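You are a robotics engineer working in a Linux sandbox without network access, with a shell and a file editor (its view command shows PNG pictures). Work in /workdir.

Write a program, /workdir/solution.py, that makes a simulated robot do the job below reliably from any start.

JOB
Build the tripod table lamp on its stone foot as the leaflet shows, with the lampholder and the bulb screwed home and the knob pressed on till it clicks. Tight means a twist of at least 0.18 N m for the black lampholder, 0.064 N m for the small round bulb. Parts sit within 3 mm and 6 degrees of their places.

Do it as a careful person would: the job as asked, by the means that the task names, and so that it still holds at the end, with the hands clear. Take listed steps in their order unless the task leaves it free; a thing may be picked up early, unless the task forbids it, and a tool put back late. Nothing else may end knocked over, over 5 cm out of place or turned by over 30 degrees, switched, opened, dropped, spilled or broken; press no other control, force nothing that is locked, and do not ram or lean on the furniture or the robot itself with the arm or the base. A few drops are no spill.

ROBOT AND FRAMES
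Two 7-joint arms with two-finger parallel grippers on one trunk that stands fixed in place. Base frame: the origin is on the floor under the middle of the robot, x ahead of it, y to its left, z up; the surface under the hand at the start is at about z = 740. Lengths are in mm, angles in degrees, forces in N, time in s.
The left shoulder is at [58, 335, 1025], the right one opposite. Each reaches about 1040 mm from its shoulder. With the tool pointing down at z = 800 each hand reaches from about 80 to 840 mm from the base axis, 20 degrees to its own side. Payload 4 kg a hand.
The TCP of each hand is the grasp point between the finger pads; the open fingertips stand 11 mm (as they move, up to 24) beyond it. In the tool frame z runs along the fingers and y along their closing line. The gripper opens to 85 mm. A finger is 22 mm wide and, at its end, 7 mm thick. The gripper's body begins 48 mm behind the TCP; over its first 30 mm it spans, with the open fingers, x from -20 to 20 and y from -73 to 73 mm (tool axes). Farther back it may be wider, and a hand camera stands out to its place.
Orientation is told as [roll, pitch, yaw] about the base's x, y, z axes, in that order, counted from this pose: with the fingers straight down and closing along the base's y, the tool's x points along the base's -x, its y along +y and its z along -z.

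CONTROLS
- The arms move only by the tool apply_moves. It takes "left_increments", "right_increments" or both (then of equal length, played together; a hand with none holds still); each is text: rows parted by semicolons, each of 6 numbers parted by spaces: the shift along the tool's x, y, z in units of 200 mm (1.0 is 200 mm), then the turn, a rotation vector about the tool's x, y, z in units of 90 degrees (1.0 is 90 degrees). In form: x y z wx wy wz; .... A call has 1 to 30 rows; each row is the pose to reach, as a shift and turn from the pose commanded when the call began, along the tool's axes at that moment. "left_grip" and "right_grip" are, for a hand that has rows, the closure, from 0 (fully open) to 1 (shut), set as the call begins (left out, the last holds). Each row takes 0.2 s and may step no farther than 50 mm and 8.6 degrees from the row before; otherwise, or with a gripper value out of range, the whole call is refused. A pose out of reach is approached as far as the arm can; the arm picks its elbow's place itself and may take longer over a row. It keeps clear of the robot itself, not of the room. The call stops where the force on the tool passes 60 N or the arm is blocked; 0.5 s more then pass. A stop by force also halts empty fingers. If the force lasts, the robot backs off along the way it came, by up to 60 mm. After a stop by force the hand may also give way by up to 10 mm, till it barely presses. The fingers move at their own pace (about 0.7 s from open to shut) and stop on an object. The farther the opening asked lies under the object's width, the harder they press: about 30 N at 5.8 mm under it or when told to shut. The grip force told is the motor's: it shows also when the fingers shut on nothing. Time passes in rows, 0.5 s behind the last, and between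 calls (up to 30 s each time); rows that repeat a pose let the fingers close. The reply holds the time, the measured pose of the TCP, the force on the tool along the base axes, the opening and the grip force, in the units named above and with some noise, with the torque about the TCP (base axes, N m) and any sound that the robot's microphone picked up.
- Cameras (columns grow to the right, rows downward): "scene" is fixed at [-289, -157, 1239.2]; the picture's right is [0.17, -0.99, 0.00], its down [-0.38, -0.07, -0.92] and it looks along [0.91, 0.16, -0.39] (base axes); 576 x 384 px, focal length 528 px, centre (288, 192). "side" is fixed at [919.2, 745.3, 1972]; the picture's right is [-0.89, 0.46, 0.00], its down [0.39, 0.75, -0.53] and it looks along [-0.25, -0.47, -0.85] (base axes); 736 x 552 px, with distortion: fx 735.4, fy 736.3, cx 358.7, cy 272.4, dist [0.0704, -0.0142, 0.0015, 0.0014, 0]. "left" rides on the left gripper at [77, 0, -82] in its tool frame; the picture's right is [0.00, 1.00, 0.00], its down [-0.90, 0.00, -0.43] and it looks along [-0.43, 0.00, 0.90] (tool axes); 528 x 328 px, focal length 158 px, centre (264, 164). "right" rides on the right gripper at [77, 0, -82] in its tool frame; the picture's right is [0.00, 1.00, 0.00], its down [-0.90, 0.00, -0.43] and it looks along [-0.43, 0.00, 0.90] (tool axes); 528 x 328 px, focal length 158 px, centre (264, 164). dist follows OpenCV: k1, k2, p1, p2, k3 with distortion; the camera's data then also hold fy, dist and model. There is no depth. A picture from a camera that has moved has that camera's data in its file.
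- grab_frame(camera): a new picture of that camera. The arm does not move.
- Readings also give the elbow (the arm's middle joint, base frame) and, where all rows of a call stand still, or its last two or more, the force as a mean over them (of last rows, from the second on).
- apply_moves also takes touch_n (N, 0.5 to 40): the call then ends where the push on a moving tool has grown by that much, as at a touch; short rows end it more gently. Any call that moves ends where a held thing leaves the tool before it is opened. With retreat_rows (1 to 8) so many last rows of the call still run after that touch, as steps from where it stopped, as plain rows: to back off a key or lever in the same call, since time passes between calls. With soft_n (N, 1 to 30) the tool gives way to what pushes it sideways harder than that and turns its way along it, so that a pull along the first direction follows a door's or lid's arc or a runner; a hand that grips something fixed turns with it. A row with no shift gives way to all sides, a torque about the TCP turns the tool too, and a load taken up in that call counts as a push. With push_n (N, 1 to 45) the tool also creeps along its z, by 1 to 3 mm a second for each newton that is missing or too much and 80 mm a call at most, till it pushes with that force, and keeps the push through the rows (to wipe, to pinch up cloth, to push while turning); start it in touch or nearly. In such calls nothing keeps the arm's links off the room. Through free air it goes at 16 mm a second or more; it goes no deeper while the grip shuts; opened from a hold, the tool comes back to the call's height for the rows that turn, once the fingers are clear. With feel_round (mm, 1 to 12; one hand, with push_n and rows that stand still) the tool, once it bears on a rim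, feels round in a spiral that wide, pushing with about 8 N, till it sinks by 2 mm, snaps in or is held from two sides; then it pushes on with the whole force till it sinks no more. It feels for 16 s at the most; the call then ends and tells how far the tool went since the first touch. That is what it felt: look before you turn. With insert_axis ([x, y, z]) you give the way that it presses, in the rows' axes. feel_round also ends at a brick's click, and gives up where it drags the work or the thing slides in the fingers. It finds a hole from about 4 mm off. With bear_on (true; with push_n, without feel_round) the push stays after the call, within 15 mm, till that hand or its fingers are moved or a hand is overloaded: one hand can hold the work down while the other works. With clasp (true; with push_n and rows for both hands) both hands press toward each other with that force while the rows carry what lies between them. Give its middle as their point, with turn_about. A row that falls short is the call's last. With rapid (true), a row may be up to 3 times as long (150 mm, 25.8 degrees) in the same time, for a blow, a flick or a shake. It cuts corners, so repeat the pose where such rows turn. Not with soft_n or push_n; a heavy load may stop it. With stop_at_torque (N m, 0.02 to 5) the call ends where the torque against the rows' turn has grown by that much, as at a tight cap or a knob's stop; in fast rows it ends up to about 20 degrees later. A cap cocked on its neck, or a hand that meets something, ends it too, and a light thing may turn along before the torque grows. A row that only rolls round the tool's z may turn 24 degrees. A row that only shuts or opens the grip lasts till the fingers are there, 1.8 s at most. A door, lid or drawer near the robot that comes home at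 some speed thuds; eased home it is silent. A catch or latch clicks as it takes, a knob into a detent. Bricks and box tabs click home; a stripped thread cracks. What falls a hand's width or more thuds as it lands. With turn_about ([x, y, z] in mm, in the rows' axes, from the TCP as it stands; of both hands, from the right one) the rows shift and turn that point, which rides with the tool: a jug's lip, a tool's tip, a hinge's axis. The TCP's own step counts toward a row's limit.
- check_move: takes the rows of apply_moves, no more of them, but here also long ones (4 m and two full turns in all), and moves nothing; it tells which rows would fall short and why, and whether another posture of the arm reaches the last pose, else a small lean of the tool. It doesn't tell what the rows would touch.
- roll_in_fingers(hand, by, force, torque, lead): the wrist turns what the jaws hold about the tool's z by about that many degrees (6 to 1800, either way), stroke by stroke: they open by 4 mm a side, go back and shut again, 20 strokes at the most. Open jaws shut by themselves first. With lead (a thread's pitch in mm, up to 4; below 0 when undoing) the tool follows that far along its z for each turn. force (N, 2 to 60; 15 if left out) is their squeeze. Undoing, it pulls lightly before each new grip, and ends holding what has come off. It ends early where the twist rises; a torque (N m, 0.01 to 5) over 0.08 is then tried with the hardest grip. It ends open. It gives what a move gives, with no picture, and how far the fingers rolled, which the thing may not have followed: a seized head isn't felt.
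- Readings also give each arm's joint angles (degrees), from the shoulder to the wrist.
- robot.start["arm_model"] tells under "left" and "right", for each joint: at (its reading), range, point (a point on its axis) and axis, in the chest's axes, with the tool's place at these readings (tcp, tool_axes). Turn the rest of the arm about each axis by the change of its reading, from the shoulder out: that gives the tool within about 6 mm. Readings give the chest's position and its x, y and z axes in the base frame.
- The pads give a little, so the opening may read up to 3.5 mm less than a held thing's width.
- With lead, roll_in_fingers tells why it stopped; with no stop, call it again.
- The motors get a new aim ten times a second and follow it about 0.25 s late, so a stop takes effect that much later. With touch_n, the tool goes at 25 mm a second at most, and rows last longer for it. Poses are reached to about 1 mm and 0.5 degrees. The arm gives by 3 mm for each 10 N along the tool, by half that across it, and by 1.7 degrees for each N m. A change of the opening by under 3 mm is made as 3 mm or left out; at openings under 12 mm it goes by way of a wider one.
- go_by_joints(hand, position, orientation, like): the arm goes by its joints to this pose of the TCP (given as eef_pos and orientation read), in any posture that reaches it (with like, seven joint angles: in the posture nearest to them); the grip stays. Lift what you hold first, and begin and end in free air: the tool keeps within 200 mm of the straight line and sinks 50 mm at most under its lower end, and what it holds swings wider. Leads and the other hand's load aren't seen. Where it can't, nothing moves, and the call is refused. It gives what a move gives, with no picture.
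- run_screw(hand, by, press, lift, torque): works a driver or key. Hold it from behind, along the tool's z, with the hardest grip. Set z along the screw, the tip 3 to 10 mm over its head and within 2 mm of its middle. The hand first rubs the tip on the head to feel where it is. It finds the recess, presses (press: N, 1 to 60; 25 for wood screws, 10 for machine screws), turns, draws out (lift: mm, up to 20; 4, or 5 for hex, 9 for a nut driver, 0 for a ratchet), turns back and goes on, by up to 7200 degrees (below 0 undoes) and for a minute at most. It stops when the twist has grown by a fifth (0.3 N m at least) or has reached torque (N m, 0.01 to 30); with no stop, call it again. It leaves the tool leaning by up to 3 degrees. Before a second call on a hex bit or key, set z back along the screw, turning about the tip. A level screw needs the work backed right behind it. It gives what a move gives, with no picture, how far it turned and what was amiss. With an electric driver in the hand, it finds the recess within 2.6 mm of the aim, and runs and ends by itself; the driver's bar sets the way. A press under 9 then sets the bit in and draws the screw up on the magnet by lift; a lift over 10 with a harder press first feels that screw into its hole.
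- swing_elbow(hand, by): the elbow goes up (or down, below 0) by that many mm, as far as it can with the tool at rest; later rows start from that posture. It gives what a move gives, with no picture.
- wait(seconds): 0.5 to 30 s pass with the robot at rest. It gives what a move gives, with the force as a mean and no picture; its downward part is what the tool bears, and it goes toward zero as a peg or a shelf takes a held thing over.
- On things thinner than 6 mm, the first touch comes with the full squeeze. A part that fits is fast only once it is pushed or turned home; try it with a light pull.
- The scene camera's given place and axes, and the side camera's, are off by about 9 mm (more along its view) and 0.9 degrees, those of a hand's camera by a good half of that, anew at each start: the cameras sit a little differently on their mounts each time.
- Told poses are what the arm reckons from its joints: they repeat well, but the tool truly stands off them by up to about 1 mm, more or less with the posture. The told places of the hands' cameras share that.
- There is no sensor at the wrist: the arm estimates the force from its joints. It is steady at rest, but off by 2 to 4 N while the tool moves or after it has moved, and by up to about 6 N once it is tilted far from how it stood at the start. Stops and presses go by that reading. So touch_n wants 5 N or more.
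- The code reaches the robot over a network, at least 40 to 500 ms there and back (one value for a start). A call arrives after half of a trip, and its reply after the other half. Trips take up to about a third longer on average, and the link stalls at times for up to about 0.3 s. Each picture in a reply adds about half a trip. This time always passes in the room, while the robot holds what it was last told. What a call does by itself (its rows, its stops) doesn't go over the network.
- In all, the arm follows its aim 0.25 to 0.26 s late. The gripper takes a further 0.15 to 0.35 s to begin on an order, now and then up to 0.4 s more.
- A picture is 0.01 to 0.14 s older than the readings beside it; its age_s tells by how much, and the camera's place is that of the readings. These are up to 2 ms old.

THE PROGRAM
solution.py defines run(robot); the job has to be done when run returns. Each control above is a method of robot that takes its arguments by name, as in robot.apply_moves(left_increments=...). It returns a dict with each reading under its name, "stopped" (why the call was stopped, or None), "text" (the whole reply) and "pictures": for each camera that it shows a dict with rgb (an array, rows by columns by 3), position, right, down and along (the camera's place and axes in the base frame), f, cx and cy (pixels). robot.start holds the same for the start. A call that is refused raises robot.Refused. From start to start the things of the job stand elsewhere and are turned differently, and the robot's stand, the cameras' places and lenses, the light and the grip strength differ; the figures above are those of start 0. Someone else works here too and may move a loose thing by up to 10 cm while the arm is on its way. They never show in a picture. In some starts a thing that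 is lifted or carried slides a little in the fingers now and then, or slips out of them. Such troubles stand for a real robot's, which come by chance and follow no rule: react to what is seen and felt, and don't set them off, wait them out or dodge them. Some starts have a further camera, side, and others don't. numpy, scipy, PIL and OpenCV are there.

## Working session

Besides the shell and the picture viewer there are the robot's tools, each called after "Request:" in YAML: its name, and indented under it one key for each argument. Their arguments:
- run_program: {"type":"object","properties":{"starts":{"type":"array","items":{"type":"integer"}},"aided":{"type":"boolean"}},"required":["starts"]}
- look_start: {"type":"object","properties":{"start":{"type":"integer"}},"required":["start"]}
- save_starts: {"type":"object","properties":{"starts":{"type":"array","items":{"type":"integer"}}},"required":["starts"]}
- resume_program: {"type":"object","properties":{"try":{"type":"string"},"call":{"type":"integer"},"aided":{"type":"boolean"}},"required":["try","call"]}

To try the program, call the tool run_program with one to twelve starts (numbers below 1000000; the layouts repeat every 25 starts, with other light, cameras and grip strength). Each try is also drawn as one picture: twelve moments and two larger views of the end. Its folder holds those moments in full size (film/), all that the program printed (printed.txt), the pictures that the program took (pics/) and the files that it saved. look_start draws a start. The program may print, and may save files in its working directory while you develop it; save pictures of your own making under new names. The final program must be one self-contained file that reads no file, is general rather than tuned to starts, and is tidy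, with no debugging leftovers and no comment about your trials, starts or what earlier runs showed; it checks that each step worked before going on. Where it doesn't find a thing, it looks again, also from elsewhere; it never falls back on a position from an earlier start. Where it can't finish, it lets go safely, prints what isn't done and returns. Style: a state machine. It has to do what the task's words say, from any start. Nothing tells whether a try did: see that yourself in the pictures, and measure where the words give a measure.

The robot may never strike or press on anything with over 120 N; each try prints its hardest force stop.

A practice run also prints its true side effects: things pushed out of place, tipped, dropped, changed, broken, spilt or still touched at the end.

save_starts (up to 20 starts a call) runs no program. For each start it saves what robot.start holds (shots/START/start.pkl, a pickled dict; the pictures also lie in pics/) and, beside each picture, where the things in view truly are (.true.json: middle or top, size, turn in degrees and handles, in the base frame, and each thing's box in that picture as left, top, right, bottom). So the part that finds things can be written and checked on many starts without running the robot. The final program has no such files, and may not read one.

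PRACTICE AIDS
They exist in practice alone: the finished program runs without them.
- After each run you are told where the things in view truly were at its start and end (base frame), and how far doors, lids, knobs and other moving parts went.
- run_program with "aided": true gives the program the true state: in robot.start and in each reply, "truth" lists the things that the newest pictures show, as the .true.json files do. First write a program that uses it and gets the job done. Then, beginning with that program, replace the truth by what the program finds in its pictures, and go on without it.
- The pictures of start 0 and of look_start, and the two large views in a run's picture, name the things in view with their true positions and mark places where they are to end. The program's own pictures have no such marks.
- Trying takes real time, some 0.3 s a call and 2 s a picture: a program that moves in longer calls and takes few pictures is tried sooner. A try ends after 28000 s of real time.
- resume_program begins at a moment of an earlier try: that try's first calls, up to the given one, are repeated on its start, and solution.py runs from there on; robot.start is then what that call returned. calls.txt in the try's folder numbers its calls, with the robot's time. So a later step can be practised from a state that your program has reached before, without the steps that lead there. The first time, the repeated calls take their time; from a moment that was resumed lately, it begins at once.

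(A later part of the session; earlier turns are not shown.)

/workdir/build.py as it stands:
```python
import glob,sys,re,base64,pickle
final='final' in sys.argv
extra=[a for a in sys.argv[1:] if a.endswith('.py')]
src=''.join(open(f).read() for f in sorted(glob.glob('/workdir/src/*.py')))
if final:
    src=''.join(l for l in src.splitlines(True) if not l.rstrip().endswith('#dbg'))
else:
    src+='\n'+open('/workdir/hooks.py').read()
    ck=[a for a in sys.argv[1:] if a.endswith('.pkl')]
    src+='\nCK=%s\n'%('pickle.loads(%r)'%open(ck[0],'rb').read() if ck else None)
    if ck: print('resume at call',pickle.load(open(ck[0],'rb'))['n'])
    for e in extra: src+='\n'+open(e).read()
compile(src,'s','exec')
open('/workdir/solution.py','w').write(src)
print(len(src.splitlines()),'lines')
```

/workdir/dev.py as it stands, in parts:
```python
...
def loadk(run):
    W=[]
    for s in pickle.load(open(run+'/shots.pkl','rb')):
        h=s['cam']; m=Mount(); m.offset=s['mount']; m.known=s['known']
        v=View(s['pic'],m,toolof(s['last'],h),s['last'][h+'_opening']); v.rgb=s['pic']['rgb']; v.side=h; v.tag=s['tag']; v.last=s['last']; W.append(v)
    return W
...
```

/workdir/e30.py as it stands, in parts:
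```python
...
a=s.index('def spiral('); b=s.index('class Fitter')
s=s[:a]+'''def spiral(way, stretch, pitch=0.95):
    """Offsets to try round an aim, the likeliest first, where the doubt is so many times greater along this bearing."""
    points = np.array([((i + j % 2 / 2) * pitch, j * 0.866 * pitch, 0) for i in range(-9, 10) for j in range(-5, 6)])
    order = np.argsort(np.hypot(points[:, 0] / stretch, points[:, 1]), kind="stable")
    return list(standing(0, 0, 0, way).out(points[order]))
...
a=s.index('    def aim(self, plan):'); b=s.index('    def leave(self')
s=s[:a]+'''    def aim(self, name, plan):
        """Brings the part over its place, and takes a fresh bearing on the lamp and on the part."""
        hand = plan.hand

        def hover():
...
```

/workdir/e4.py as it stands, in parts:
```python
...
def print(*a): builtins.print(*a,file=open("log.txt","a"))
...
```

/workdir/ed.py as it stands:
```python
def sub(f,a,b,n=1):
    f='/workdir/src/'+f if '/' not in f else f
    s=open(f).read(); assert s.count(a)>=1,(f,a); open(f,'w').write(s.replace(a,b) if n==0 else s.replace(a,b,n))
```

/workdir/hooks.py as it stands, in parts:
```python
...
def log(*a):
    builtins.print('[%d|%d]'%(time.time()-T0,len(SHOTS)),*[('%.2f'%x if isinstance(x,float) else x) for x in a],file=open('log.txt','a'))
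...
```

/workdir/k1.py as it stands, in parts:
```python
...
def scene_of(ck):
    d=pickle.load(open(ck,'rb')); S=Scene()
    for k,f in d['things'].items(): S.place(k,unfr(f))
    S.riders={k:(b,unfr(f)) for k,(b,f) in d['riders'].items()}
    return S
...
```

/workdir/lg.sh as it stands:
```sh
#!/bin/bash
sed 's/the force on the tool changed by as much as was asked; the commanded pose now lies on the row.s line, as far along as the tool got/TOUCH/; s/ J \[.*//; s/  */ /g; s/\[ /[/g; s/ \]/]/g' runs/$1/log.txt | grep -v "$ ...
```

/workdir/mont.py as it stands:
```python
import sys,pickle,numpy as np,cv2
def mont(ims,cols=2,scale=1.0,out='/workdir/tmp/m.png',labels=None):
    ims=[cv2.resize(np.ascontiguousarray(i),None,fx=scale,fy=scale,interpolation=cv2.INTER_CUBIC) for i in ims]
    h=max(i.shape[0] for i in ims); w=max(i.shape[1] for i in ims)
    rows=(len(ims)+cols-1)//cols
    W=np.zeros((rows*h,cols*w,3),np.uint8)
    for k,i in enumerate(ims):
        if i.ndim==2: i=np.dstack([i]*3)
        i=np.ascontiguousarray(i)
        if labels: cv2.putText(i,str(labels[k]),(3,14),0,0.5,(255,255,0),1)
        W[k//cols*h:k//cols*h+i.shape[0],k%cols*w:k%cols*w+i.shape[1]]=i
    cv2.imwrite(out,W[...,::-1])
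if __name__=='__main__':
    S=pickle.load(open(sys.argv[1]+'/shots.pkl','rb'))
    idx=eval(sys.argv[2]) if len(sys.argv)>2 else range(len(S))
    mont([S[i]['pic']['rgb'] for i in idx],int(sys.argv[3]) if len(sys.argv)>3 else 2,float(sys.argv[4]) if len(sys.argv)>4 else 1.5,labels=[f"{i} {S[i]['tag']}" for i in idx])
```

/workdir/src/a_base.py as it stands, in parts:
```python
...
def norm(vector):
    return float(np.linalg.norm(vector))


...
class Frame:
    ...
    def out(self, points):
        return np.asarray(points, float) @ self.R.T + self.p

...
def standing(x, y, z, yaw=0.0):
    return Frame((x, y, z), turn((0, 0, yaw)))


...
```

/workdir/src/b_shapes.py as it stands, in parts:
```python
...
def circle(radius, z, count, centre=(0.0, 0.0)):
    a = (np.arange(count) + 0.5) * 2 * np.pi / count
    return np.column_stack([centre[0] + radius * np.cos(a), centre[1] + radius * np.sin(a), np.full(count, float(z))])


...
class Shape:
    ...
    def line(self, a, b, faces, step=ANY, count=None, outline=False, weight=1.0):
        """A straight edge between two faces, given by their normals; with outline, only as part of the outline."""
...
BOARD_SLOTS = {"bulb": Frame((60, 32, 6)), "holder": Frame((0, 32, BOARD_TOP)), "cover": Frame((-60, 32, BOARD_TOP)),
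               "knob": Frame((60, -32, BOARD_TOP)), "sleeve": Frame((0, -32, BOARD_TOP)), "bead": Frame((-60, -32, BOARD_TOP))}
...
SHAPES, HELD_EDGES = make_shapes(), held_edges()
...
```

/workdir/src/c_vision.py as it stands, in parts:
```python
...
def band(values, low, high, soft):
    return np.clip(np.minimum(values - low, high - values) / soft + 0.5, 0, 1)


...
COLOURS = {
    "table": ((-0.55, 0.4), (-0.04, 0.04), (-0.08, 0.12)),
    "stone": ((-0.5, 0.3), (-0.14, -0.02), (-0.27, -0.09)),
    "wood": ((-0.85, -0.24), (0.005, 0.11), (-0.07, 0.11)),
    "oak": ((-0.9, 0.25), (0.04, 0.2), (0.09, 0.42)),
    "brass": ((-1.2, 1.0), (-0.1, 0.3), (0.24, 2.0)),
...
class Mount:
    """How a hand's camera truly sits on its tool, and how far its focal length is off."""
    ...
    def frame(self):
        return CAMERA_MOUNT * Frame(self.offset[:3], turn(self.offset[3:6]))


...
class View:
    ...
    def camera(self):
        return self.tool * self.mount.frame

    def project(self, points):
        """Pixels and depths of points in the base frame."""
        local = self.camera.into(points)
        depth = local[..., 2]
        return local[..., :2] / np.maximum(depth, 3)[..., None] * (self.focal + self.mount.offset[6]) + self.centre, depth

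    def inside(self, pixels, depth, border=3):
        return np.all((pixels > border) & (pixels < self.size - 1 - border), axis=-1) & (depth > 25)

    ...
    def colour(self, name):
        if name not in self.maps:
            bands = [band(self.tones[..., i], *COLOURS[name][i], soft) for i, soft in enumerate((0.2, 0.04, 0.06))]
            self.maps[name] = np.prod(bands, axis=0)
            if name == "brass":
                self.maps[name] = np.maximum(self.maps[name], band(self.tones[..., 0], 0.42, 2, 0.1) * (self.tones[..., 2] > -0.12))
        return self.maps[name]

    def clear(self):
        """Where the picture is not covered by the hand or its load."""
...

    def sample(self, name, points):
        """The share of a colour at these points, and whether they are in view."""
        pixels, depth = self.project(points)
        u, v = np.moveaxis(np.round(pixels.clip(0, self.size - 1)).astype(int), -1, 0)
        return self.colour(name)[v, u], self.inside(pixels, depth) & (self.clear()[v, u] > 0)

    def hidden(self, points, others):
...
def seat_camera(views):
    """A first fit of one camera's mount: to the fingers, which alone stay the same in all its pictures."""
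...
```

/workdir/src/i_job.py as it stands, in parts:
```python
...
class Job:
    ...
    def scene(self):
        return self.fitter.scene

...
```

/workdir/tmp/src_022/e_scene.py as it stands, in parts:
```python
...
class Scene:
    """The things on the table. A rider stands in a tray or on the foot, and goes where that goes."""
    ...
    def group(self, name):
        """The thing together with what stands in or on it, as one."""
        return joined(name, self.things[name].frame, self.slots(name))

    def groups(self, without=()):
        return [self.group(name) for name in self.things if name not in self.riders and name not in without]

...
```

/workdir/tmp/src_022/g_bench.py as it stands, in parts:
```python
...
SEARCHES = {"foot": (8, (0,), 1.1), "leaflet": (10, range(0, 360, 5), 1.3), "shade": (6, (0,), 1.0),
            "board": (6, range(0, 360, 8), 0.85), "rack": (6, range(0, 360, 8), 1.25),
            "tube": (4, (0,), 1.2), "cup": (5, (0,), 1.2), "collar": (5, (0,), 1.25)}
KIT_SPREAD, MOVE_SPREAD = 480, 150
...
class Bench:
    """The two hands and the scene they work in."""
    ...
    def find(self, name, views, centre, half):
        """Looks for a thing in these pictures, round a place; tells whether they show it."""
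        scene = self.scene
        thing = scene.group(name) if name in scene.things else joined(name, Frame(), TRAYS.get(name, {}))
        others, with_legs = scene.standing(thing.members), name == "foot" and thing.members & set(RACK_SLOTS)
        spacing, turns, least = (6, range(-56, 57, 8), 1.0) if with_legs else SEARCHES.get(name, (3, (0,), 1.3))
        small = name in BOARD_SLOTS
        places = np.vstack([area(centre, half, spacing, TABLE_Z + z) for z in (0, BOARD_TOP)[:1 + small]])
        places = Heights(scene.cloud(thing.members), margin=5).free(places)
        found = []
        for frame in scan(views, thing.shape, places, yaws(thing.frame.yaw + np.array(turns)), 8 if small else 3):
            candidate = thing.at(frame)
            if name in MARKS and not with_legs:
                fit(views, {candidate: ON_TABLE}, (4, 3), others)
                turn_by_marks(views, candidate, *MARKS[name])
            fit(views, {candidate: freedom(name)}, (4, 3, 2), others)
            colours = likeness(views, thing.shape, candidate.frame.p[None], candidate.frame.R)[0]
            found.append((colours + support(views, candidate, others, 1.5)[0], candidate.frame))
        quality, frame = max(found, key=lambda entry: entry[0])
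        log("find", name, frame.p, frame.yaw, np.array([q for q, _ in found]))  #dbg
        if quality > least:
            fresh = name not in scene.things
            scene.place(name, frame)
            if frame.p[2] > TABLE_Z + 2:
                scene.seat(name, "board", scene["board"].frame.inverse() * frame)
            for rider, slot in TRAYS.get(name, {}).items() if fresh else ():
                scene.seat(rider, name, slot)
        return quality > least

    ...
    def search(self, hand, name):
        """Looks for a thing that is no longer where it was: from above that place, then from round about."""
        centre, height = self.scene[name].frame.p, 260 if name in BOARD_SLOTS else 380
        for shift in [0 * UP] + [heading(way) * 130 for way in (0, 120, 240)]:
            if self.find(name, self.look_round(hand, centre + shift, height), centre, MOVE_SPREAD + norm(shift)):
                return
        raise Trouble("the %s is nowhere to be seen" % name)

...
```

```bash
cd /workdir && cat k1.py | head -50; cat truth.py; ls shots | tr '\n' ' '; ls runs | tr '\n' ' '
```

```text
from dev import *
def scene_of(ck):
    d=pickle.load(open(ck,'rb')); S=Scene()
    for k,f in d['things'].items(): S.place(k,unfr(f))
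    S.riders={k:(b,unfr(f)) for k,(b,f) in d['riders'].items()}
    return S
def scenes(run):
    out={}
    for f in sorted(glob.glob(run+'/ck_*_choose_*.pkl')): out.setdefault(f.split('_')[-1][:-4],scene_of(f))
    return out
if __name__=='__main__':
  for run in sys.argv[1:]:
    W=loadk(run); SS=scenes(run); raw=pickle.load(open(run+'/shots.pkl','rb')); last=None
    for i,v in enumerate(W):
        st,_,part=v.tag.partition(' '); part=part.replace(' ','')
        if st not in('take','aim') or v.tag==last: last=v.tag; continue
        last=v.tag
        S=SS[part].copy()
        if raw[i]['load']:
            n,p,R=raw[i]['load']; v.loads=[Thing(n,v.tool*Frame(p,R))]; S.remove(n)
        row=[]
        for t in S.standing():
            if S.base_of(t.name)=='board' and t.name!='board':
                sh,c=support([v],t,S.standing(),1.2); lk=likeness([v],t.shape,t.frame.p[None])[0]
                row.append('%s d%d %.2f/%d c%.2f'%(t.name[:3],norm(t.frame.p-v.camera.p),sh,c,lk))
        print(run[-3:],i,v.tag.ljust(11),' | '.join(row))
import json,glob,pickle,numpy as np
def truth(i):
    T={}
    for f in sorted(glob.glob(f'/workdir/shots/{i}/pics/*.true.json')):
        for t in json.load(open(f))['things']:
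            T[(t['name'],tuple(t['centre']))]=t
    return list(T.values())
def start(i): return pickle.load(open(f'/workdir/shots/{i}/start.pkl','rb'))
0 1 10 11 12 13 14 15 16 17 18 19 2 20 21 22 23 24 3 4 5 6 7 8 9 003_start7 004_start0 005_start0 006_start2 007_start3 007_start4 008_start14 008_start15 008_start17 008_start21 008_start24 009_start9 010_start9 011_start9 012_start9 013_start34 013_start59 013_start9 014_start34 014_start59 014_start9 015_start3 015_start9 016_start3 016_start9 017_start9 018_start9 019_start9 020_start103 020_start108 020_start109 020_start117 021_start1 021_start117 021_start23 022_start100 022_start103 022_start108 022_start109 022_start112 022_start117 023_start103 023_start108 023_start112 023_start117 024_start103 024_start108 024_start112 024_start117 
```

```bash
cd /workdir && cat > n1.py <<'EOF'
from dev import *
W=loadk('runs/024_start112'); V=W[1:4]
for c,p,w in SHAPES['collar'].patches:
    print(c,w,[np.round(v.sample(c,p+[790,6,740.])[0],1) for v in V])
mont([np.dstack([v.colour('brass')*255*v.clear()]*3).astype(np.uint8) for v in V],3,1.0)
EOF
python3 n1.py
```

```text
brass -0.7 [array([0., 0., 0., 0., 0., 0., 0., 0., 0., 0., 0., 0.]), array([0., 0., 0., 0., 0., 0., 0., 0., 0., 0., 0., 0.]), array([0. , 0. , 0.1, 0.3, 0. , 0. , 0. , 0. , 0. , 0. , 0. , 0. ])]
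brass 1.0 [array([0.6, 0.7, 0.2, 0.2, 0.5, 0.9, 1. , 1. , 0.9, 0. , 0.3, 0.6]), array([0.6, 0. , 0.2, 0.4, 0. , 0. , 0. , 0. , 0. , 0. , 0. , 0. ]), array([0.9, 0.2, 1. , 0. , 0.4, 0.3, 0. , 0. , 0. , 0. , 0. , 0.4])]
brass -0.2 [array([1. , 0.1]), array([0.3, 0.1]), array([0., 0.])]
```

View /workdir/tmp/m.png

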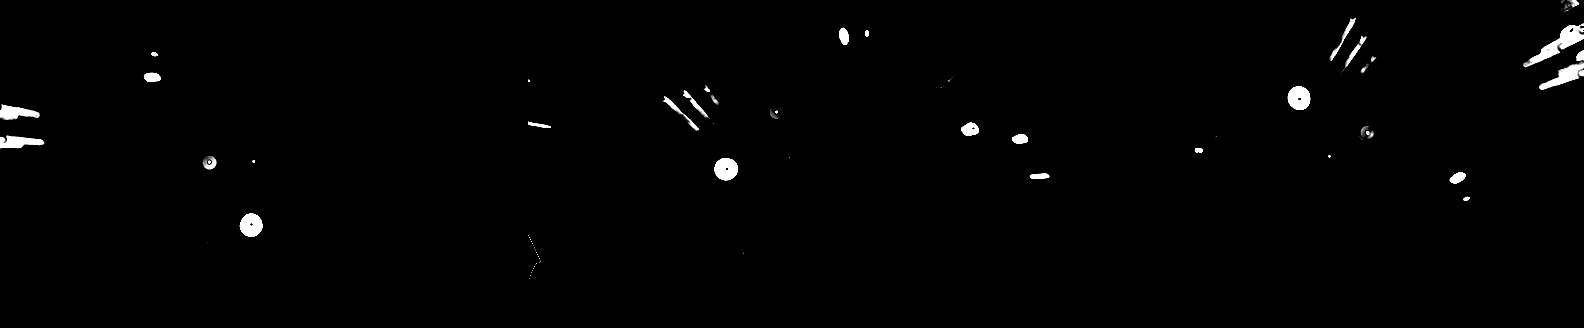

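```bash
cd /workdir && cat > n2.py <<'EOF'
from k1 import *
import matplotlib; matplotlib.use('Agg')
EOF
python3 -c "import matplotlib" 2>&1; cat > n2.py <<'EOF'
from k1 import *
runs=[r for r in sorted(glob.glob('runs/0[12]*')) if glob.glob(r+'/ck_*_site_*') and os.path.exists(r+'/shots.pkl')]
print(runs)
seen=set(); out={'collar':[], 'table':[], 'cream':[], 'white':[],'stone':[]}
for r in runs:
    st=r.split('start')[1]
    if st in seen: continue
    seen.add(st)
    S=scene_of(sorted(glob.glob(r+'/ck_*_site_*'))[0])
    try: W=loadk(r)
    except Exception as e: print(r,e); continue
    def tones(v,P):
        u,d=v.project(P); ok=v.inside(u,d); u=np.round(u.clip(0,v.size-1)).astype(int); ok&=v.clear()[u[:,1],u[:,0]]>0; ok&=~v.hidden(P,S.standing(['collar','cover','bulb','foot'])) 
        return v.tones[u[ok,1],u[ok,0]]
    for v in W[1:9]:
        c=S['collar'].frame
        out['collar'].append(tones(v,c.out(circle(12,16,12))))
        out['table'].append(tones(v,c.out(circle(34,0,12))))
        out['cream'].append(tones(v,S['cover'].frame.out(circle(15,32,6))))
        out['white'].append(tones(v,S['bulb'].frame.out(circle(8,60,6))))
    del W
im=np.full((700,1400,3),255,np.uint8)
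for k,col in (('table',(150,150,150)),('cream',(0,160,0)),('white',(255,0,0)),('collar',(0,0,255))):
    T=np.vstack(out[k])
    for l,r,y in T:
        cv2.circle(im,(int(350+l*350),int(500-y*500)),1,col,-1); cv2.circle(im,(int(1050+l*350),int(400-r*1500)),1,col,-1)
for x in np.arange(-.8,.9,.2):
    for o in (350,1050): cv2.line(im,(int(o+x*350),0),(int(o+x*350),700),(220,220,220)); cv2.putText(im,'%.1f'%x,(int(o+x*350),690),0,.4,(0,0,0))
for y in np.arange(-.3,1,.1): cv2.line(im,(0,int(500-y*500)),(700,int(500-y*500)),(220,220,220)); cv2.putText(im,'%.1f'%y,(0,int(500-y*500)),0,.4,(0,0,0))
for y in np.arange(-.15,.3,.05): cv2.line(im,(700,int(400-y*1500)),(1400,int(400-y*1500)),(220,220,220)); cv2.putText(im,'%.2f'%y,(700,int(400-y*1500)),0,.4,(0,0,0))
cv2.imwrite('tmp/m.png',im)
EOF
python3 n2.py
```

```text
Traceback (most recent call last):
  File "<string>", line 1, in <module>
    import matplotlib
ModuleNotFoundError: No module named 'matplotlib'
['runs/020_start103', 'runs/020_start108', 'runs/020_start109', 'runs/020_start117', 'runs/022_start100', 'runs/022_start103', 'runs/022_start108', 'runs/022_start109', 'runs/022_start112', 'runs/022_start117', 'runs/024_start103', 'runs/024_start108', 'runs/024_start112', 'runs/024_start117']
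```

View /workdir/tmp/m.png

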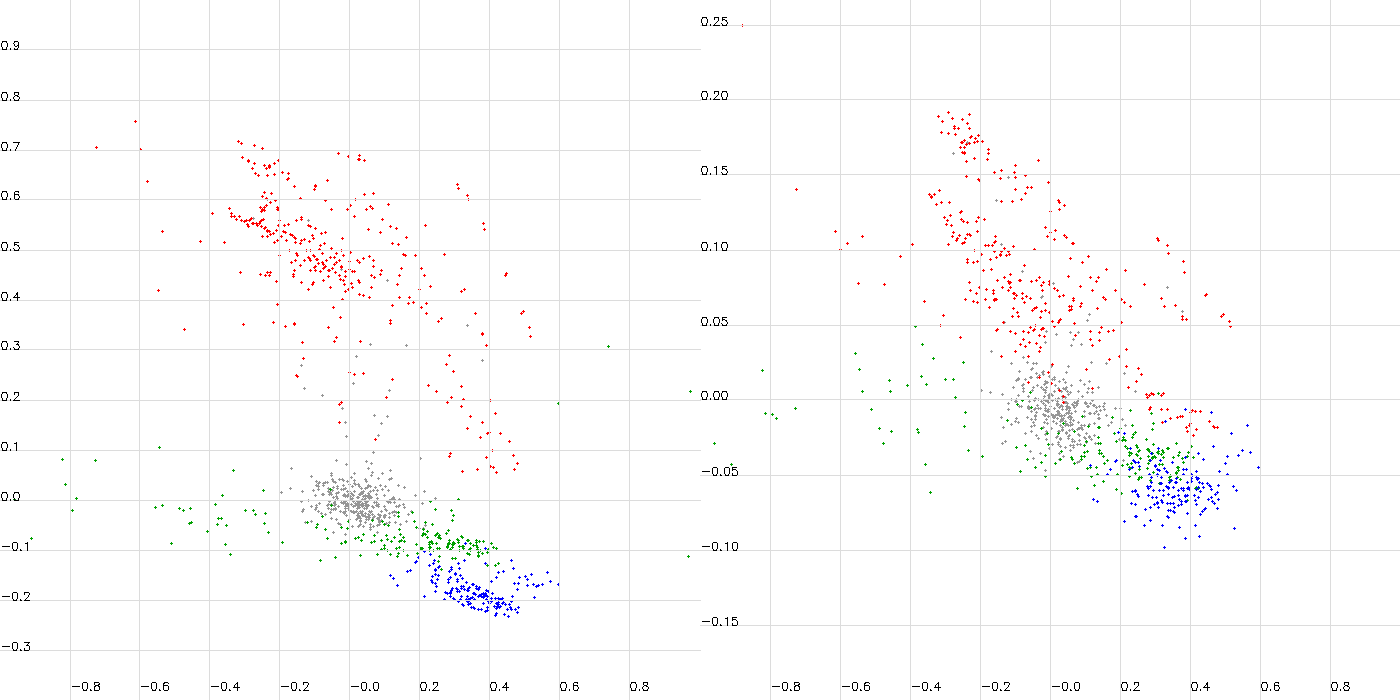

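```bash
cd /workdir && cat > e32.py <<'EOF'
from ed import sub
sub('c_vision.py','''            bands = [band(self.tones[..., i], *COLOURS[name][i], soft) for i, soft in enumerate((0.2, 0.04, 0.06))]
            self.maps[name] = np.prod(bands, axis=0)
            if name == "brass":
                self.maps[name] = np.maximum(self.maps[name], band(self.tones[..., 0], 0.42, 2, 0.1) * (self.tones[..., 2] > -0.12))
''','''            light, red, yellow = np.moveaxis(self.tones, -1, 0)
            glare = 0.7 * np.clip(light - 0.05, 0, 0.5) * (name == "brass")
            self.maps[name] = np.prod([band(tone, *limits, soft) for tone, limits, soft in
                                       zip((light, red, yellow + glare), COLOURS[name], (0.2, 0.04, 0.06))], axis=0)
''')
sub('c_vision.py','''    def sample(self, name, points):''','''    def blank(self, thing):
        """Takes no more notice of the colours where this thing is."""
        pixels, depth = self.project(thing.cloud)
        if np.any(depth > 25):
            cv2.fillConvexPoly(self.clear(), cv2.convexHull(pixels[depth > 25].astype(np.int32)), 0)

    def sample(self, name, points):''')
sub('g_bench.py','''        small = name in BOARD_SLOTS
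''','''        small = name in BOARD_SLOTS
        for view in views if "leaflet" in scene.things else ():
            view.blank(scene["leaflet"])
''')
EOF
python3 e32.py && cat > n3.py <<'EOF'
from k1 import *
import dev
runs=[r for r in sorted(glob.glob('runs/'+sys.argv[1])) if glob.glob(r+'/ck_*_site_*') and os.path.exists(r+'/shots.pkl')]
for r in runs:
    S=scene_of(sorted(glob.glob(r+'/ck_*_site_*'))[0]); W=loadk(r)[:8]
    k=next(i for i in range(1,6) if W[i].side==W[i+2].side and norm(W[i].camera.p-W[i+2].camera.p)<60); V=W[k:k+3]
    m=Mount()
    for v in V: v.mount=m
    seat_camera(V)
    B=Bench.__new__(Bench); B.scene=Scene(); out=[]
    dev.__dict__['log']=lambda *a: out.append('%s %.2f(%.0f)'%(a[1][:4],a[4].max(),norm(a[2]-S[a[1]].frame.p)))
    B.find('foot',V,S['foot'].frame.p,MOVE_SPREAD)
    for n in list(SEARCHES)[1:]: B.find(n,V,S['foot'].frame.p,KIT_SPREAD)
    print(r[5:],' '.join(out),flush=True)
EOF
python3 n3.py "02[24]*"
```

```text
022_start100 foot 1.90(0) leaf 1.86(0) shad 1.73(1) boar 1.53(2) rack 1.71(0) tube 1.65(1) cup 1.76(1) coll 1.74(1)
022_start103 foot 1.91(1) leaf 1.53(4) shad 1.71(1) boar 1.49(2) rack 1.69(0) tube 1.77(1) cup 1.88(1) coll 1.74(1)
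022_start108 foot 1.90(2) leaf 1.89(0) shad 1.68(4) boar 1.40(2) rack 1.69(1) tube 1.73(1) cup 1.67(2) coll 1.73(1)
022_start109 foot 1.93(0) leaf 1.76(0) shad 1.74(1) boar 1.44(2) rack 1.69(1) tube 1.83(0) cup 1.77(2) coll 1.75(0)
022_start112 foot 1.91(1) leaf 1.71(0) shad 1.55(1) boar 1.56(3) rack 1.60(2) tube 1.62(2) cup 1.87(1) coll 1.70(1)
022_start117 foot 1.94(2) leaf 1.86(0) shad 1.63(1) boar 1.54(2) rack 1.75(1) tube 1.67(1) cup 1.82(1) coll 1.81(2)
024_start103 foot 1.91(1) leaf 1.77(0) shad 1.70(1) boar 1.52(1) rack 1.68(1) tube 1.76(2) cup 1.88(1) coll 1.75(0)
024_start108 foot 1.91(2) leaf 1.78(0) shad 1.66(4) boar 1.41(2) rack 1.67(2) tube 1.72(2) cup 1.54(3) coll 1.79(1)
024_start112 foot 1.89(2) leaf 1.75(0) shad 1.56(1) boar 1.56(3) rack 1.52(7) tube 1.57(2) cup 1.90(2) coll 1.68(267)
024_start117 foot 1.94(1) leaf 1.87(0) shad 1.62(1) boar 1.55(1) rack 1.74(1) tube 1.66(1) cup 1.79(0) coll 1.74(2)
```

```bash
cd /workdir && python3 build.py
```

```text
2047 lines
```

Request:
run_program:
  starts: [103,117,108,112,115,123]

```text
start 103: the program ran to its end; ended at 1311 s after 616 calls; force stops 0; side effects: none; picture: runs/025_start103/film.png
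truly, at the start (base frame, mm): stone lamp foot middle [451.0, 387.0, 825.0], turned -169.0 degrees; oak lamp leg middle [388.0, 536.0, 804.0], turned -72.0 degrees; oak lamp leg middle [428.0, 549.0, 804.0], turned -72.0 degrees; oak lamp leg middle [468.0, 562.0, 804.0], turned -72.0 degrees; brass leg collar middle [287.0, 366.0, 748.0], turned 141.0 degrees; walnut bead middle [255.0, 262.0, 766.0], turned -98.0 degrees; brass neck sleeve middle [246.0, 203.0, 766.0], turned -98.0 degrees; brass lamp cup middle [251.0, 568.0, 746.0], turned -142.0 degrees; cream cover sleeve middle [319.0, 253.0, 774.0], turned -98.0 degrees; opal diffuser tube middle [492.0, 667.0, 786.0], turned -20.0 degrees; navy lampshade middle [481.0, 200.0, 787.0], turned -102.0 degrees; black lampholder middle [310.0, 193.0, 775.0], turned -98.0 degrees; small round bulb middle [301.0, 134.0, 779.0], turned -98.0 degrees; black dimmer knob middle [238.0, 144.0, 766.0], turned -98.0 degrees; leg rack middle [429.0, 546.0, 751.0], turned -72.0 degrees; lamp fittings board middle [278.0, 198.0, 753.0], turned -98.0 degrees
truly, at the end (base frame, mm): stone lamp foot middle [450.0, 388.0, 825.0], turned -171.0 degrees; oak lamp leg middle [473.0, 407.0, 805.0], turned 39.0 degrees; oak lamp leg middle [454.0, 358.0, 805.0], turned -81.0 degrees; oak lamp leg middle [421.0, 399.0, 805.0], turned 159.0 degrees; brass leg collar middle [450.0, 389.0, 857.0], turned 89.0 degrees; walnut bead middle [450.0, 389.0, 873.0], turned 171.0 degrees; brass neck sleeve middle [450.0, 388.0, 889.0], turned -164.0 degrees; brass lamp cup middle [450.0, 388.0, 904.0], turned 104.0 degrees; cream cover sleeve middle [450.0, 389.0, 916.0], turned 23.0 degrees; opal diffuser tube middle [450.0, 389.0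, 946.0], turned 4.0 degrees; navy lampshade middle [451.0, 389.0, 949.0], turned -171.0 degrees; black lampholder middle [450.0, 388.0, 917.0], turned -158.0 degrees; small round bulb middle [450.0, 388.0, 950.0], turned -60.0 degrees; black dimmer knob middle [442.0, 435.0, 771.0], turned 167.0 degrees; leg rack middle [429.0, 546.0, 751.0], turned -73.0 degrees
The lamp is built.

start 117: the program ran to its end; ended at 1444 s after 683 calls; force stops 0; side effects: none; picture: runs/025_start117/film.png
truly, at the start (base frame, mm): stone lamp foot middle [665.0, -24.0, 825.0], turned 165.0 degrees; oak lamp leg middle [739.0, 196.0, 804.0], turned -145.0 degrees; oak lamp leg middle [763.0, 162.0, 804.0], turned -145.0 degrees; oak lamp leg middle [788.0, 128.0, 804.0], turned -145.0 degrees; brass leg collar middle [689.0, 280.0, 748.0], turned 134.0 degrees; walnut bead middle [471.0, 110.0, 766.0], turned -139.0 degrees; brass neck sleeve middle [425.0, 71.0, 766.0], turned -139.0 degrees; brass lamp cup middle [964.0, 153.0, 746.0], turned 141.0 degrees; cream cover sleeve middle [512.0, 62.0, 774.0], turned -139.0 degrees; opal diffuser tube middle [573.0, 210.0, 786.0], turned -98.0 degrees; navy lampshade middle [565.0, -234.0, 787.0], turned 4.0 degrees; black lampholder middle [467.0, 22.0, 775.0], turned -139.0 degrees; small round bulb middle [421.0, -17.0, 779.0], turned -139.0 degrees; black dimmer knob middle [380.0, 32.0, 766.0], turned -139.0 degrees; lamp fittings board middle [446.0, 47.0, 753.0], turned -139.0 degrees
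truly, at the end (base frame, mm): stone lamp foot middle [591.0, -30.0, 825.0], turned -180.0 degrees; oak lamp leg middle [565.0, -15.0, 805.0], turned 150.0 degrees; oak lamp leg middle [618.0, -15.0, 805.0], turned 30.0 degrees; oak lamp leg middle [591.0, -61.0, 805.0], turned -90.0 degrees; brass leg collar middle [592.0, -30.0, 857.0], turned 148.0 degrees; walnut bead middle [592.0, -30.0, 873.0], turned -148.0 degrees; brass neck sleeve middle [592.0, -30.0, 889.0], turned -172.0 degrees; brass lamp cup middle [592.0, -30.0, 904.0], turned 54.0 degrees; cream cover sleeve middle [591.0, -30.0, 916.0], turned -75.0 degrees; opal diffuser tube middle [592.0, -30.0, 946.0], turned -115.0 degrees; navy lampshade middle [593.0, -31.0, 949.0], turned 63.0 degrees; black lampholder middle [591.0, -30.0, 917.0], turned 40.0 degrees; small round bulb middle [591.0, -30.0, 950.0], turned -161.0 degrees; black dimmer knob middle [591.0, 17.0, 771.0], turned -46.0 degrees
The lamp is built.

start 108: the program ran to its end; ended at 1519 s after 700 calls; force stops 0; side effects: none; picture: runs/025_start108/film.png
truly, at the start (base frame, mm): stone lamp foot middle [690.0, -93.0, 825.0], turned 76.0 degrees; oak lamp leg middle [635.0, 177.0, 804.0], turned -132.0 degrees; oak lamp leg middle [666.0, 149.0, 804.0], turned -132.0 degrees; oak lamp leg middle [697.0, 121.0, 804.0], turned -132.0 degrees; brass leg collar middle [548.0, 33.0, 748.0], turned -33.0 degrees; walnut bead middle [456.0, 9.0, 766.0], turned -145.0 degrees; brass neck sleeve middle [407.0, -25.0, 766.0], turned -145.0 degrees; brass lamp cup middle [720.0, 247.0, 746.0], turned 27.0 degrees; cream cover sleeve middle [493.0, -43.0, 774.0], turned -145.0 degrees; opal diffuser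 tube middle [856.0, 37.0, 786.0], turned 34.0 degrees; navy lampshade middle [585.0, -298.0, 787.0], turned -176.0 degrees; black lampholder middle [444.0, -78.0, 775.0], turned -145.0 degrees; small round bulb middle [395.0, -112.0, 779.0], turned -145.0 degrees; black dimmer knob middle [358.0, -60.0, 766.0], turned -145.0 degrees; leg rack middle [664.0, 147.0, 751.0], turned -132.0 degrees; lamp fittings board middle [425.0, -52.0, 753.0], turned -145.0 degrees
truly, at the end (base frame, mm): stone lamp foot middle [630.0, -81.0, 825.0], turned 78.0 degrees; oak lamp leg middle [600.0, -75.0, 805.0], turned 168.0 degrees; oak lamp leg middle [651.0, -58.0, 805.0], turned 48.0 degrees; oak lamp leg middle [640.0, -110.0, 805.0], turned -72.0 degrees; brass leg collar middle [629.0, -81.0, 857.0], turned 0.0 degrees; walnut bead middle [631.0, -82.0, 873.0], turned -59.0 degrees; brass neck sleeve middle [630.0, -81.0, 889.0], turned -86.0 degrees; brass lamp cup middle [630.0, -81.0, 904.0], turned -83.0 degrees; cream cover sleeve middle [630.0, -81.0, 916.0], turned -78.0 degrees; opal diffuser tube middle [629.0, -80.0, 946.0], turned 12.0 degrees; navy lampshade middle [628.0, -80.0, 949.0], turned 80.0 degrees; black lampholder middle [630.0, -81.0, 917.0], turned 34.0 degrees; small round bulb middle [630.0, -81.0, 950.0], turned -161.0 degrees; black dimmer knob middle [676.0, -91.0, 771.0], turned -178.0 degrees
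The lamp is built.

start 112: the program ran to its end; ended at 1690 s after 659 calls; force stops 0; side effects: none; picture: runs/025_start112/film.png
truly, at the start (base frame, mm): stone lamp foot middle [691.0, -73.0, 825.0], turned -56.0 degrees; oak lamp leg middle [688.0, 189.0, 804.0], turned -142.0 degrees; oak lamp leg middle [714.0, 156.0, 804.0], turned -142.0 degrees; oak lamp leg middle [740.0, 123.0, 804.0], turned -142.0 degrees; brass leg collar middle [790.0, 6.0, 748.0], turned -17.0 degrees; walnut bead middle [412.0, -54.0, 766.0], turned -138.0 degrees; brass neck sleeve middle [368.0, -95.0, 766.0], turned -138.0 degrees; brass lamp cup middle [601.0, 76.0, 746.0], turned 85.0 degrees; cream cover sleeve middle [455.0, -102.0, 774.0], turned -138.0 degrees; opal diffuser tube middle [818.0, 222.0, 786.0], turned 9.0 degrees; navy lampshade middle [538.0, -239.0, 787.0], turned 137.0 degrees; black lampholder middle [411.0, -142.0, 775.0], turned -138.0 degrees; small round bulb middle [366.0, -182.0, 779.0], turned -138.0 degrees; black dimmer knob middle [323.0, -135.0, 766.0], turned -138.0 degrees; lamp fittings board middle [389.0, -118.0, 753.0], turned -138.0 degrees; leg rack middle [712.0, 154.0, 751.0], turned -142.0 degrees
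truly, at the end (base frame, mm): stone lamp foot middle [639.0, -42.0, 825.0], turned -35.0 degrees; oak lamp leg middle [609.0, -39.0, 805.0], turned 176.0 degrees; oak lamp leg middle [656.0, -17.0, 805.0], turned 55.0 degrees; oak lamp leg middle [652.0, -69.0, 805.0], turned -65.0 degrees; brass leg collar middle [639.0, -42.0, 857.0], turned -23.0 degrees; walnut bead middle [639.0, -42.0, 873.0], turned -17.0 degrees; brass neck sleeve middle [639.0, -42.0, 889.0], turned -41.0 degrees; brass lamp cup middle [639.0, -42.0, 904.0], turned 129.0 degrees; cream cover sleeve middle [639.0, -42.0, 916.0], turned -65.0 degrees; opal diffuser tube middle [639.0, -43.0, 946.0], turned -11.0 degrees; navy lampshade middle [639.0, -42.0, 949.0], turned -153.0 degrees; black lampholder middle [639.0, -42.0, 917.0], turned 73.0 degrees; small round bulb middle [639.0, -42.0, 950.0], turned -146.0 degrees; black dimmer knob middle [612.0, -80.0, 771.0], turned -94.0 degrees
The lamp is built.

start 115: the program ran to its end; ended at 354 s after 114 calls; force stops 0; side effects: none; picture: runs/025_start115/film.png
truly, at the start (base frame, mm): stone lamp foot middle [750.0, -76.0, 825.0], turned -138.0 degrees; oak lamp leg middle [655.0, 169.0, 804.0], turned -135.0 degrees; oak lamp leg middle [684.0, 140.0, 804.0], turned -135.0 degrees; oak lamp leg middle [714.0, 110.0, 804.0], turned -135.0 degrees; brass leg collar middle [880.0, -22.0, 748.0], turned -53.0 degrees; walnut bead middle [448.0, 13.0, 766.0], turned -122.0 degrees; brass neck sleeve middle [416.0, -37.0, 766.0], turned -122.0 degrees; brass lamp cup middle [781.0, 230.0, 746.0], turned -26.0 degrees; cream cover sleeve middle [502.0, -21.0, 774.0], turned -122.0 degrees; opal diffuser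 tube middle [593.0, 43.0, 786.0], turned -58.0 degrees; navy lampshade middle [555.0, -231.0, 787.0], turned 31.0 degrees; black lampholder middle [470.0, -72.0, 775.0], turned -122.0 degrees; small round bulb middle [438.0, -122.0, 779.0], turned -122.0 degrees; black dimmer knob middle [384.0, -88.0, 766.0], turned -122.0 degrees; lamp fittings board middle [443.0, -55.0, 753.0], turned -122.0 degrees; leg rack middle [682.0, 138.0, 751.0], turned -135.0 degrees
truly, at the end (base frame, mm): stone lamp foot middle [750.0, -13.0, 825.0], turned -138.0 degrees; oak lamp leg middle [655.0, 169.0, 804.0], turned -135.0 degrees; oak lamp leg middle [684.0, 140.0, 804.0], turned -135.0 degrees; oak lamp leg middle [714.0, 110.0, 804.0], turned -135.0 degrees; brass leg collar middle [880.0, -22.0, 748.0], turned -53.0 degrees; walnut bead middle [448.0, 13.0, 766.0], turned -122.0 degrees; brass neck sleeve middle [416.0, -37.0, 766.0], turned -122.0 degrees; brass lamp cup middle [781.0, 230.0, 746.0], turned -26.0 degrees; cream cover sleeve middle [502.0, -21.0, 774.0], turned -122.0 degrees; opal diffuser tube middle [593.0, 43.0, 786.0], turned -58.0 degrees; navy lampshade middle [555.0, -231.0, 787.0], turned 31.0 degrees; black lampholder middle [470.0, -72.0, 775.0], turned -122.0 degrees; small round bulb middle [438.0, -122.0, 779.0], turned -122.0 degrees; black dimmer knob middle [384.0, -88.0, 766.0], turned -122.0 degrees
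Not done: knob, leg 1, leg 2, leg 3, collar, bead, sleeve, cup, holder, cover, bulb, tube, shade (there is no place to build the lamp).

start 123: the program ran to its end; ended at 1315 s after 614 calls; force stops 0; side effects: none; picture: runs/025_start123/film.png
truly, at the start (base frame, mm): stone lamp foot middle [563.0, -126.0, 825.0], turned 140.0 degrees; oak lamp leg middle [588.0, 104.0, 804.0], turned -121.0 degrees; oak lamp leg middle [623.0, 82.0, 804.0], turned -121.0 degrees; oak lamp leg middle [659.0, 60.0, 804.0], turned -121.0 degrees; brass leg collar middle [459.0, -47.0, 748.0], turned -156.0 degrees; walnut bead middle [355.0, -131.0, 766.0], turned -136.0 degrees; brass neck sleeve middle [312.0, -172.0, 766.0], turned -136.0 degrees; brass lamp cup middle [794.0, 165.0, 746.0], turned 166.0 degrees; cream cover sleeve middle [399.0, -177.0, 774.0], turned -136.0 degrees; opal diffuser tube middle [783.0, -63.0, 786.0], turned 0.0 degrees; navy lampshade middle [474.0, -318.0, 787.0], turned 33.0 degrees; black lampholder middle [356.0, -218.0, 775.0], turned -136.0 degrees; small round bulb middle [313.0, -260.0, 779.0], turned -136.0 degrees; black dimmer knob middle [269.0, -214.0, 766.0], turned -136.0 degrees; leg rack middle [622.0, 80.0, 751.0], turned -121.0 degrees; lamp fittings board middle [334.0, -195.0, 753.0], turned -136.0 degrees
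truly, at the end (base frame, mm): stone lamp foot middle [563.0, -126.0, 825.0], turned 137.0 degrees; oak lamp leg middle [554.0, -97.0, 805.0], turned 107.0 degrees; oak lamp leg middle [542.0, -148.0, 805.0], turned -133.0 degrees; oak lamp leg middle [593.0, -133.0, 805.0], turned -13.0 degrees; brass leg collar middle [563.0, -126.0, 857.0], turned -110.0 degrees; walnut bead middle [563.0, -125.0, 873.0], turned -60.0 degrees; brass neck sleeve middle [563.0, -125.0, 889.0], turned -81.0 degrees; brass lamp cup middle [563.0, -125.0, 904.0], turned 133.0 degrees; cream cover sleeve middle [563.0, -126.0, 916.0], turned -73.0 degrees; opal diffuser tube middle [564.0, -125.0, 946.0], turned 7.0 degrees; navy lampshade middle [564.0, -125.0, 949.0], turned 17.0 degrees; black lampholder middle [563.0, -126.0, 917.0], turned 89.0 degrees; small round bulb middle [563.0, -126.0, 950.0], turned -140.0 degrees; black dimmer knob middle [595.0, -91.0, 771.0], turned -73.0 degrees
The lamp is built.
```

```bash
cd /workdir && cp -r src tmp/src_025 && cat > sm.py <<'EOF'
import sys,re,glob
for r in sorted(sum([glob.glob('runs/'+a+'*') for a in sys.argv[1:]],[])):
    print('##',r[5:],end=' '); line=''
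    for l in open(r+'/log.txt'):
        m=re.match(r'\[\d+\|(\d+)\] (.*)',l)
        if not m:
            if 'Error' in l: line+=' !!'+l.strip()
            continue
        n,t=m.groups(); t=re.sub(r' +',' ',t).replace('[ ','[').replace(' ]',']')
        if t.startswith('====='):
            w=t.split(); line+=' | '+''.join(w[1:-4])[:4]+':'+w[-4][0]+'%d'%float(w[-3])+('i' if abs(float(w[-2]))>90 else '')+('(%d)'%float(w[-1]) if float(w[-1])<-12 else '')
        elif t.startswith('try'): line+=' %.0f'%float(re.search(r'level (\S+)',t).group(1))
        elif t.startswith('track') and 'SLID' in t:
            v=re.search(r'turn (\S+) under \[(.*?)\] margin (\S+)',t); u=[float(x) for x in v.group(2).split()]
            line+=' S(%.1f,z%.1f,%s°,m%.0f)'%((u[0]**2+u[1]**2)**.5,u[2],v.group(1),float(v.group(3)))
        elif t.startswith(('TROUBLE','DROP','LOST','END','retrieve')): line+=' <<#%s %s>>'%(n,t[:110].replace('TROUBLE ',''))
        elif t.startswith('check'):
            w=t.split()
            if float(w[-2])<0.6: line+=' C%s/%s'%(w[-2],w[-1])
    print(line)
EOF
python3 sm.py 025; ./lg.sh 025_start115 | tail -42 | cut -c1-150
```

```text
## 025_start103  | knob:l15(-20) <<#12 the board is not where it was>> | knob:l15(-21) <<#16 the knob is not where it was>> | knob:l15(-23) 24 | leg1:l-25 7 | leg2:l-25 8 | leg3:l-15 7 | coll:r35(-12) | coll:r35 110 | bead:r35(-22) 169 126 | slee:r35(-20) 142 | cup:l15 158 | hold:l0 166 | cove:l15 160 | bulb:l0 185 | tube:l25 170 160 | shad:l25 161 <<#106 END []>>
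## 025_start108  | knob:r15(-15) 23 | leg1:r25i 8 | leg2:l-25(-12) | leg2:l-25 21 20 21 S(4.8,z-0.1,1.5°,m7) 21 S(5.9,z-1.5,-1.5°,m7) 20 20 20 S(2.0,z2.3,0.4°,m6) 29 S(2.0,z-6.6,3.2°,m12) 22 S(4.3,z-1.0,-1.2°,m14) 8 | leg3:r25i(-15) 21 S(1.1,z0.6,-0.6°,m9) 21 S(1.6,z0.5,0.7°,m15) 22 23 9 | coll:l25 110 | bead:l25(-12) 125 | slee:l25(-13) 141 C0.46/21 | cup:l25 157 | hold:r0 165 | cove:l25 160 | bulb:r0 185 | tube:l35 170 160 | shad:r25 161 <<#112 END []>>
## 025_start112  | knob:r15 33 33 33 24 | leg1:l25i(-12) | leg1:l25i 7 | leg2:l-15(-16) 20 21 20 21 7 | leg3:r35i(-17) 7 | coll:l25 110 | bead:l25(-12) S(1.2,z0.8,0.9°,m23) 127 | slee:l15(-13) 142 | cup:l25 158 | hold:r0 165 | cove:l25 160 | bulb:r0 184 | tube:l25 160 | shad:l25 S(0.4,z0.0,-0.2°,m8) 169 161 <<#107 END []>>
## 025_start115  <<#9 the foot is not where it was>> <<#9 the right hand was stopped: fell short>> <<#9 the right hand was stopped: fell short>> <<#18 there is no place to build the lamp>> <<#18 there is no place to build the lamp>> <<#18 there is no place to build the lamp>> <<#18 there is no place to build the lamp>> <<#18 there is no place to build the lamp>> <<#18 there is no place to build the lamp>> <<#18 END ['knob', 'leg 1', 'leg 2', 'leg 3', 'collar', 'bead', 'sleeve', 'cup', 'holder', 'cover', 'bulb', 'tube', >>
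## 025_start117  <<#20 the foot is not where it was>> | knob:l15 34 S(1.6,z-1.3,-6.5°,m7) 23 | leg1:l25i 21 8 | leg2:l-15(-14) 7 | leg3:r35i(-16) S(6.2,z-3.2,4.3°,m20) 11 | coll:l25 S(2.2,z-4.5,-1.2°,m7) 110 | bead:r15(-13) S(2.1,z-0.0,-0.9°,m20) 125 | slee:r15(-12) 142 | cup:l45 S(0.8,z-1.3,-1.2°,m12) 157 | hold:r0 166 | cove:l25 194 160 | bulb:r0 185 | tube:r25 162 | shad:l25 S(1.7,z1.2,1.3°,m8) 161 <<#113 END []>>
## 025_start123  | knob:l15(-18) | knob:l15(-15) 24 | leg1:l25i 8 | leg2:r25i 7 | leg3:r-15(-12) 21 8 | coll:l25 109 | bead:l25(-12) 169 125 | slee:l25(-14) 141 | cup:l25 158 | hold:r0 166 | cove:l25 159 | bulb:r0 185 | tube:r25 170 170 161 | shad:r25 161 <<#101 END []>>
[12|1] overview [754.65 -78.28 740.] [0.8]
[24|4] find foot [748.6 -76.9 740.] 12.44 [1.85 0.47 0.49]
[31|4] find leaflet [857.69 -131.98 740.] 130.31 [1.72 0.53 0.9]
[31|4] find shade [553.95 -229.01 740.] -59.57 [1.62 0.26 0.31]
[39|4] find board [442.94 -55.63 740.] -121.97 [1.37 0.31 0.33]
[42|4] find rack [680.8 133.92 740.] -135.72 [1.61 0.82 1.01]
[43|4] find tube [592.57 43.94 740.] 0.00 [1.56 0.46 0.5]
[43|4] find cup [779.72 225.81 740.] 0.00 [1.79 1.86 1.26]
[43|4] find collar [878.65 -22.43 740.] 0.00 [1.74 1.74 0.37]
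[67|8] cal foot [750.37 -76.02 740.] 12.51 0.78 483
[68|8] cal shade [555.01 -231.16 740.] -58.76 0.94 333
[68|8] cal board [442.88 -54.62 740.] -122.43 0.91 1346
[68|8] cal rack [682.31 137.87 740.] -135.03 0.90 541
[68|8] cal tube [592.69 43.26 740.] 0.00 0.83 420
[68|8] cal cup [781.19 231.01 740.] 0.00 0.77 248
[68|8] cal collar [880.19 -21.66 740.] 0.00 0.94 232
[68|8] mount right [-1.61 -0.27 0.56 0.59 -0.05 -0.36 -0.43]
[73|9] confirm foot [-5.43 -5.34 0.] 1.13 0.00 92
[73|9] TROUBLE the foot is not where it was
[75|9] TROUBLE the right hand was stopped: fell short
[78|9] TROUBLE the right hand was stopped: fell short
[83|10] overview [754.65 -14.28 740.] [0.76]
[94|13] find foot [749.85 -12.5 740.] 12.24 [1.88 0.36 0.66]
[120|17] cal foot [750.03 -12.52 740.] 12.13 0.97 492
[120|17] cal shade [554.99 -231.4 740.] -59.07 0.97 298
[120|17] cal board [442.98 -54.55 740.] -122.44 0.91 1358
[120|17] cal rack [682.59 137.86 740.] -135.06 0.91 566
[120|17] cal tube [592.76 43.37 740.] 0.00 0.83 465
[120|17] cal cup [781.56 230.93 740.] 0.00 0.82 268
[121|17] cal collar [880.8 -21.7 740.] 0.00 0.92 227
[121|17] mount right [-1.68 -0.19 0.51 0.64 -0.02 -0.35 -0.47]
[125|18] confirm foot [-0.13 -0.12 0.] -0.05 0.99 92
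[125|18] shaft [1.51 51.26 2.27]
[164|18] TROUBLE there is no place to build the lamp
[190|18] TROUBLE there is no place to build the lamp
[214|18] TROUBLE there is no place to build the lamp
[236|18] TROUBLE there is no place to build the lamp
[260|18] TROUBLE there is no place to build the lamp
[285|18] TROUBLE there is no place to build the lamp
[294|18] END ['knob', 'leg 1', 'leg 2', 'leg 3', 'collar', 'bead', 'sleeve', 'cup', 'holder', 'cover', 'bulb', 'tube', 'shade']
```

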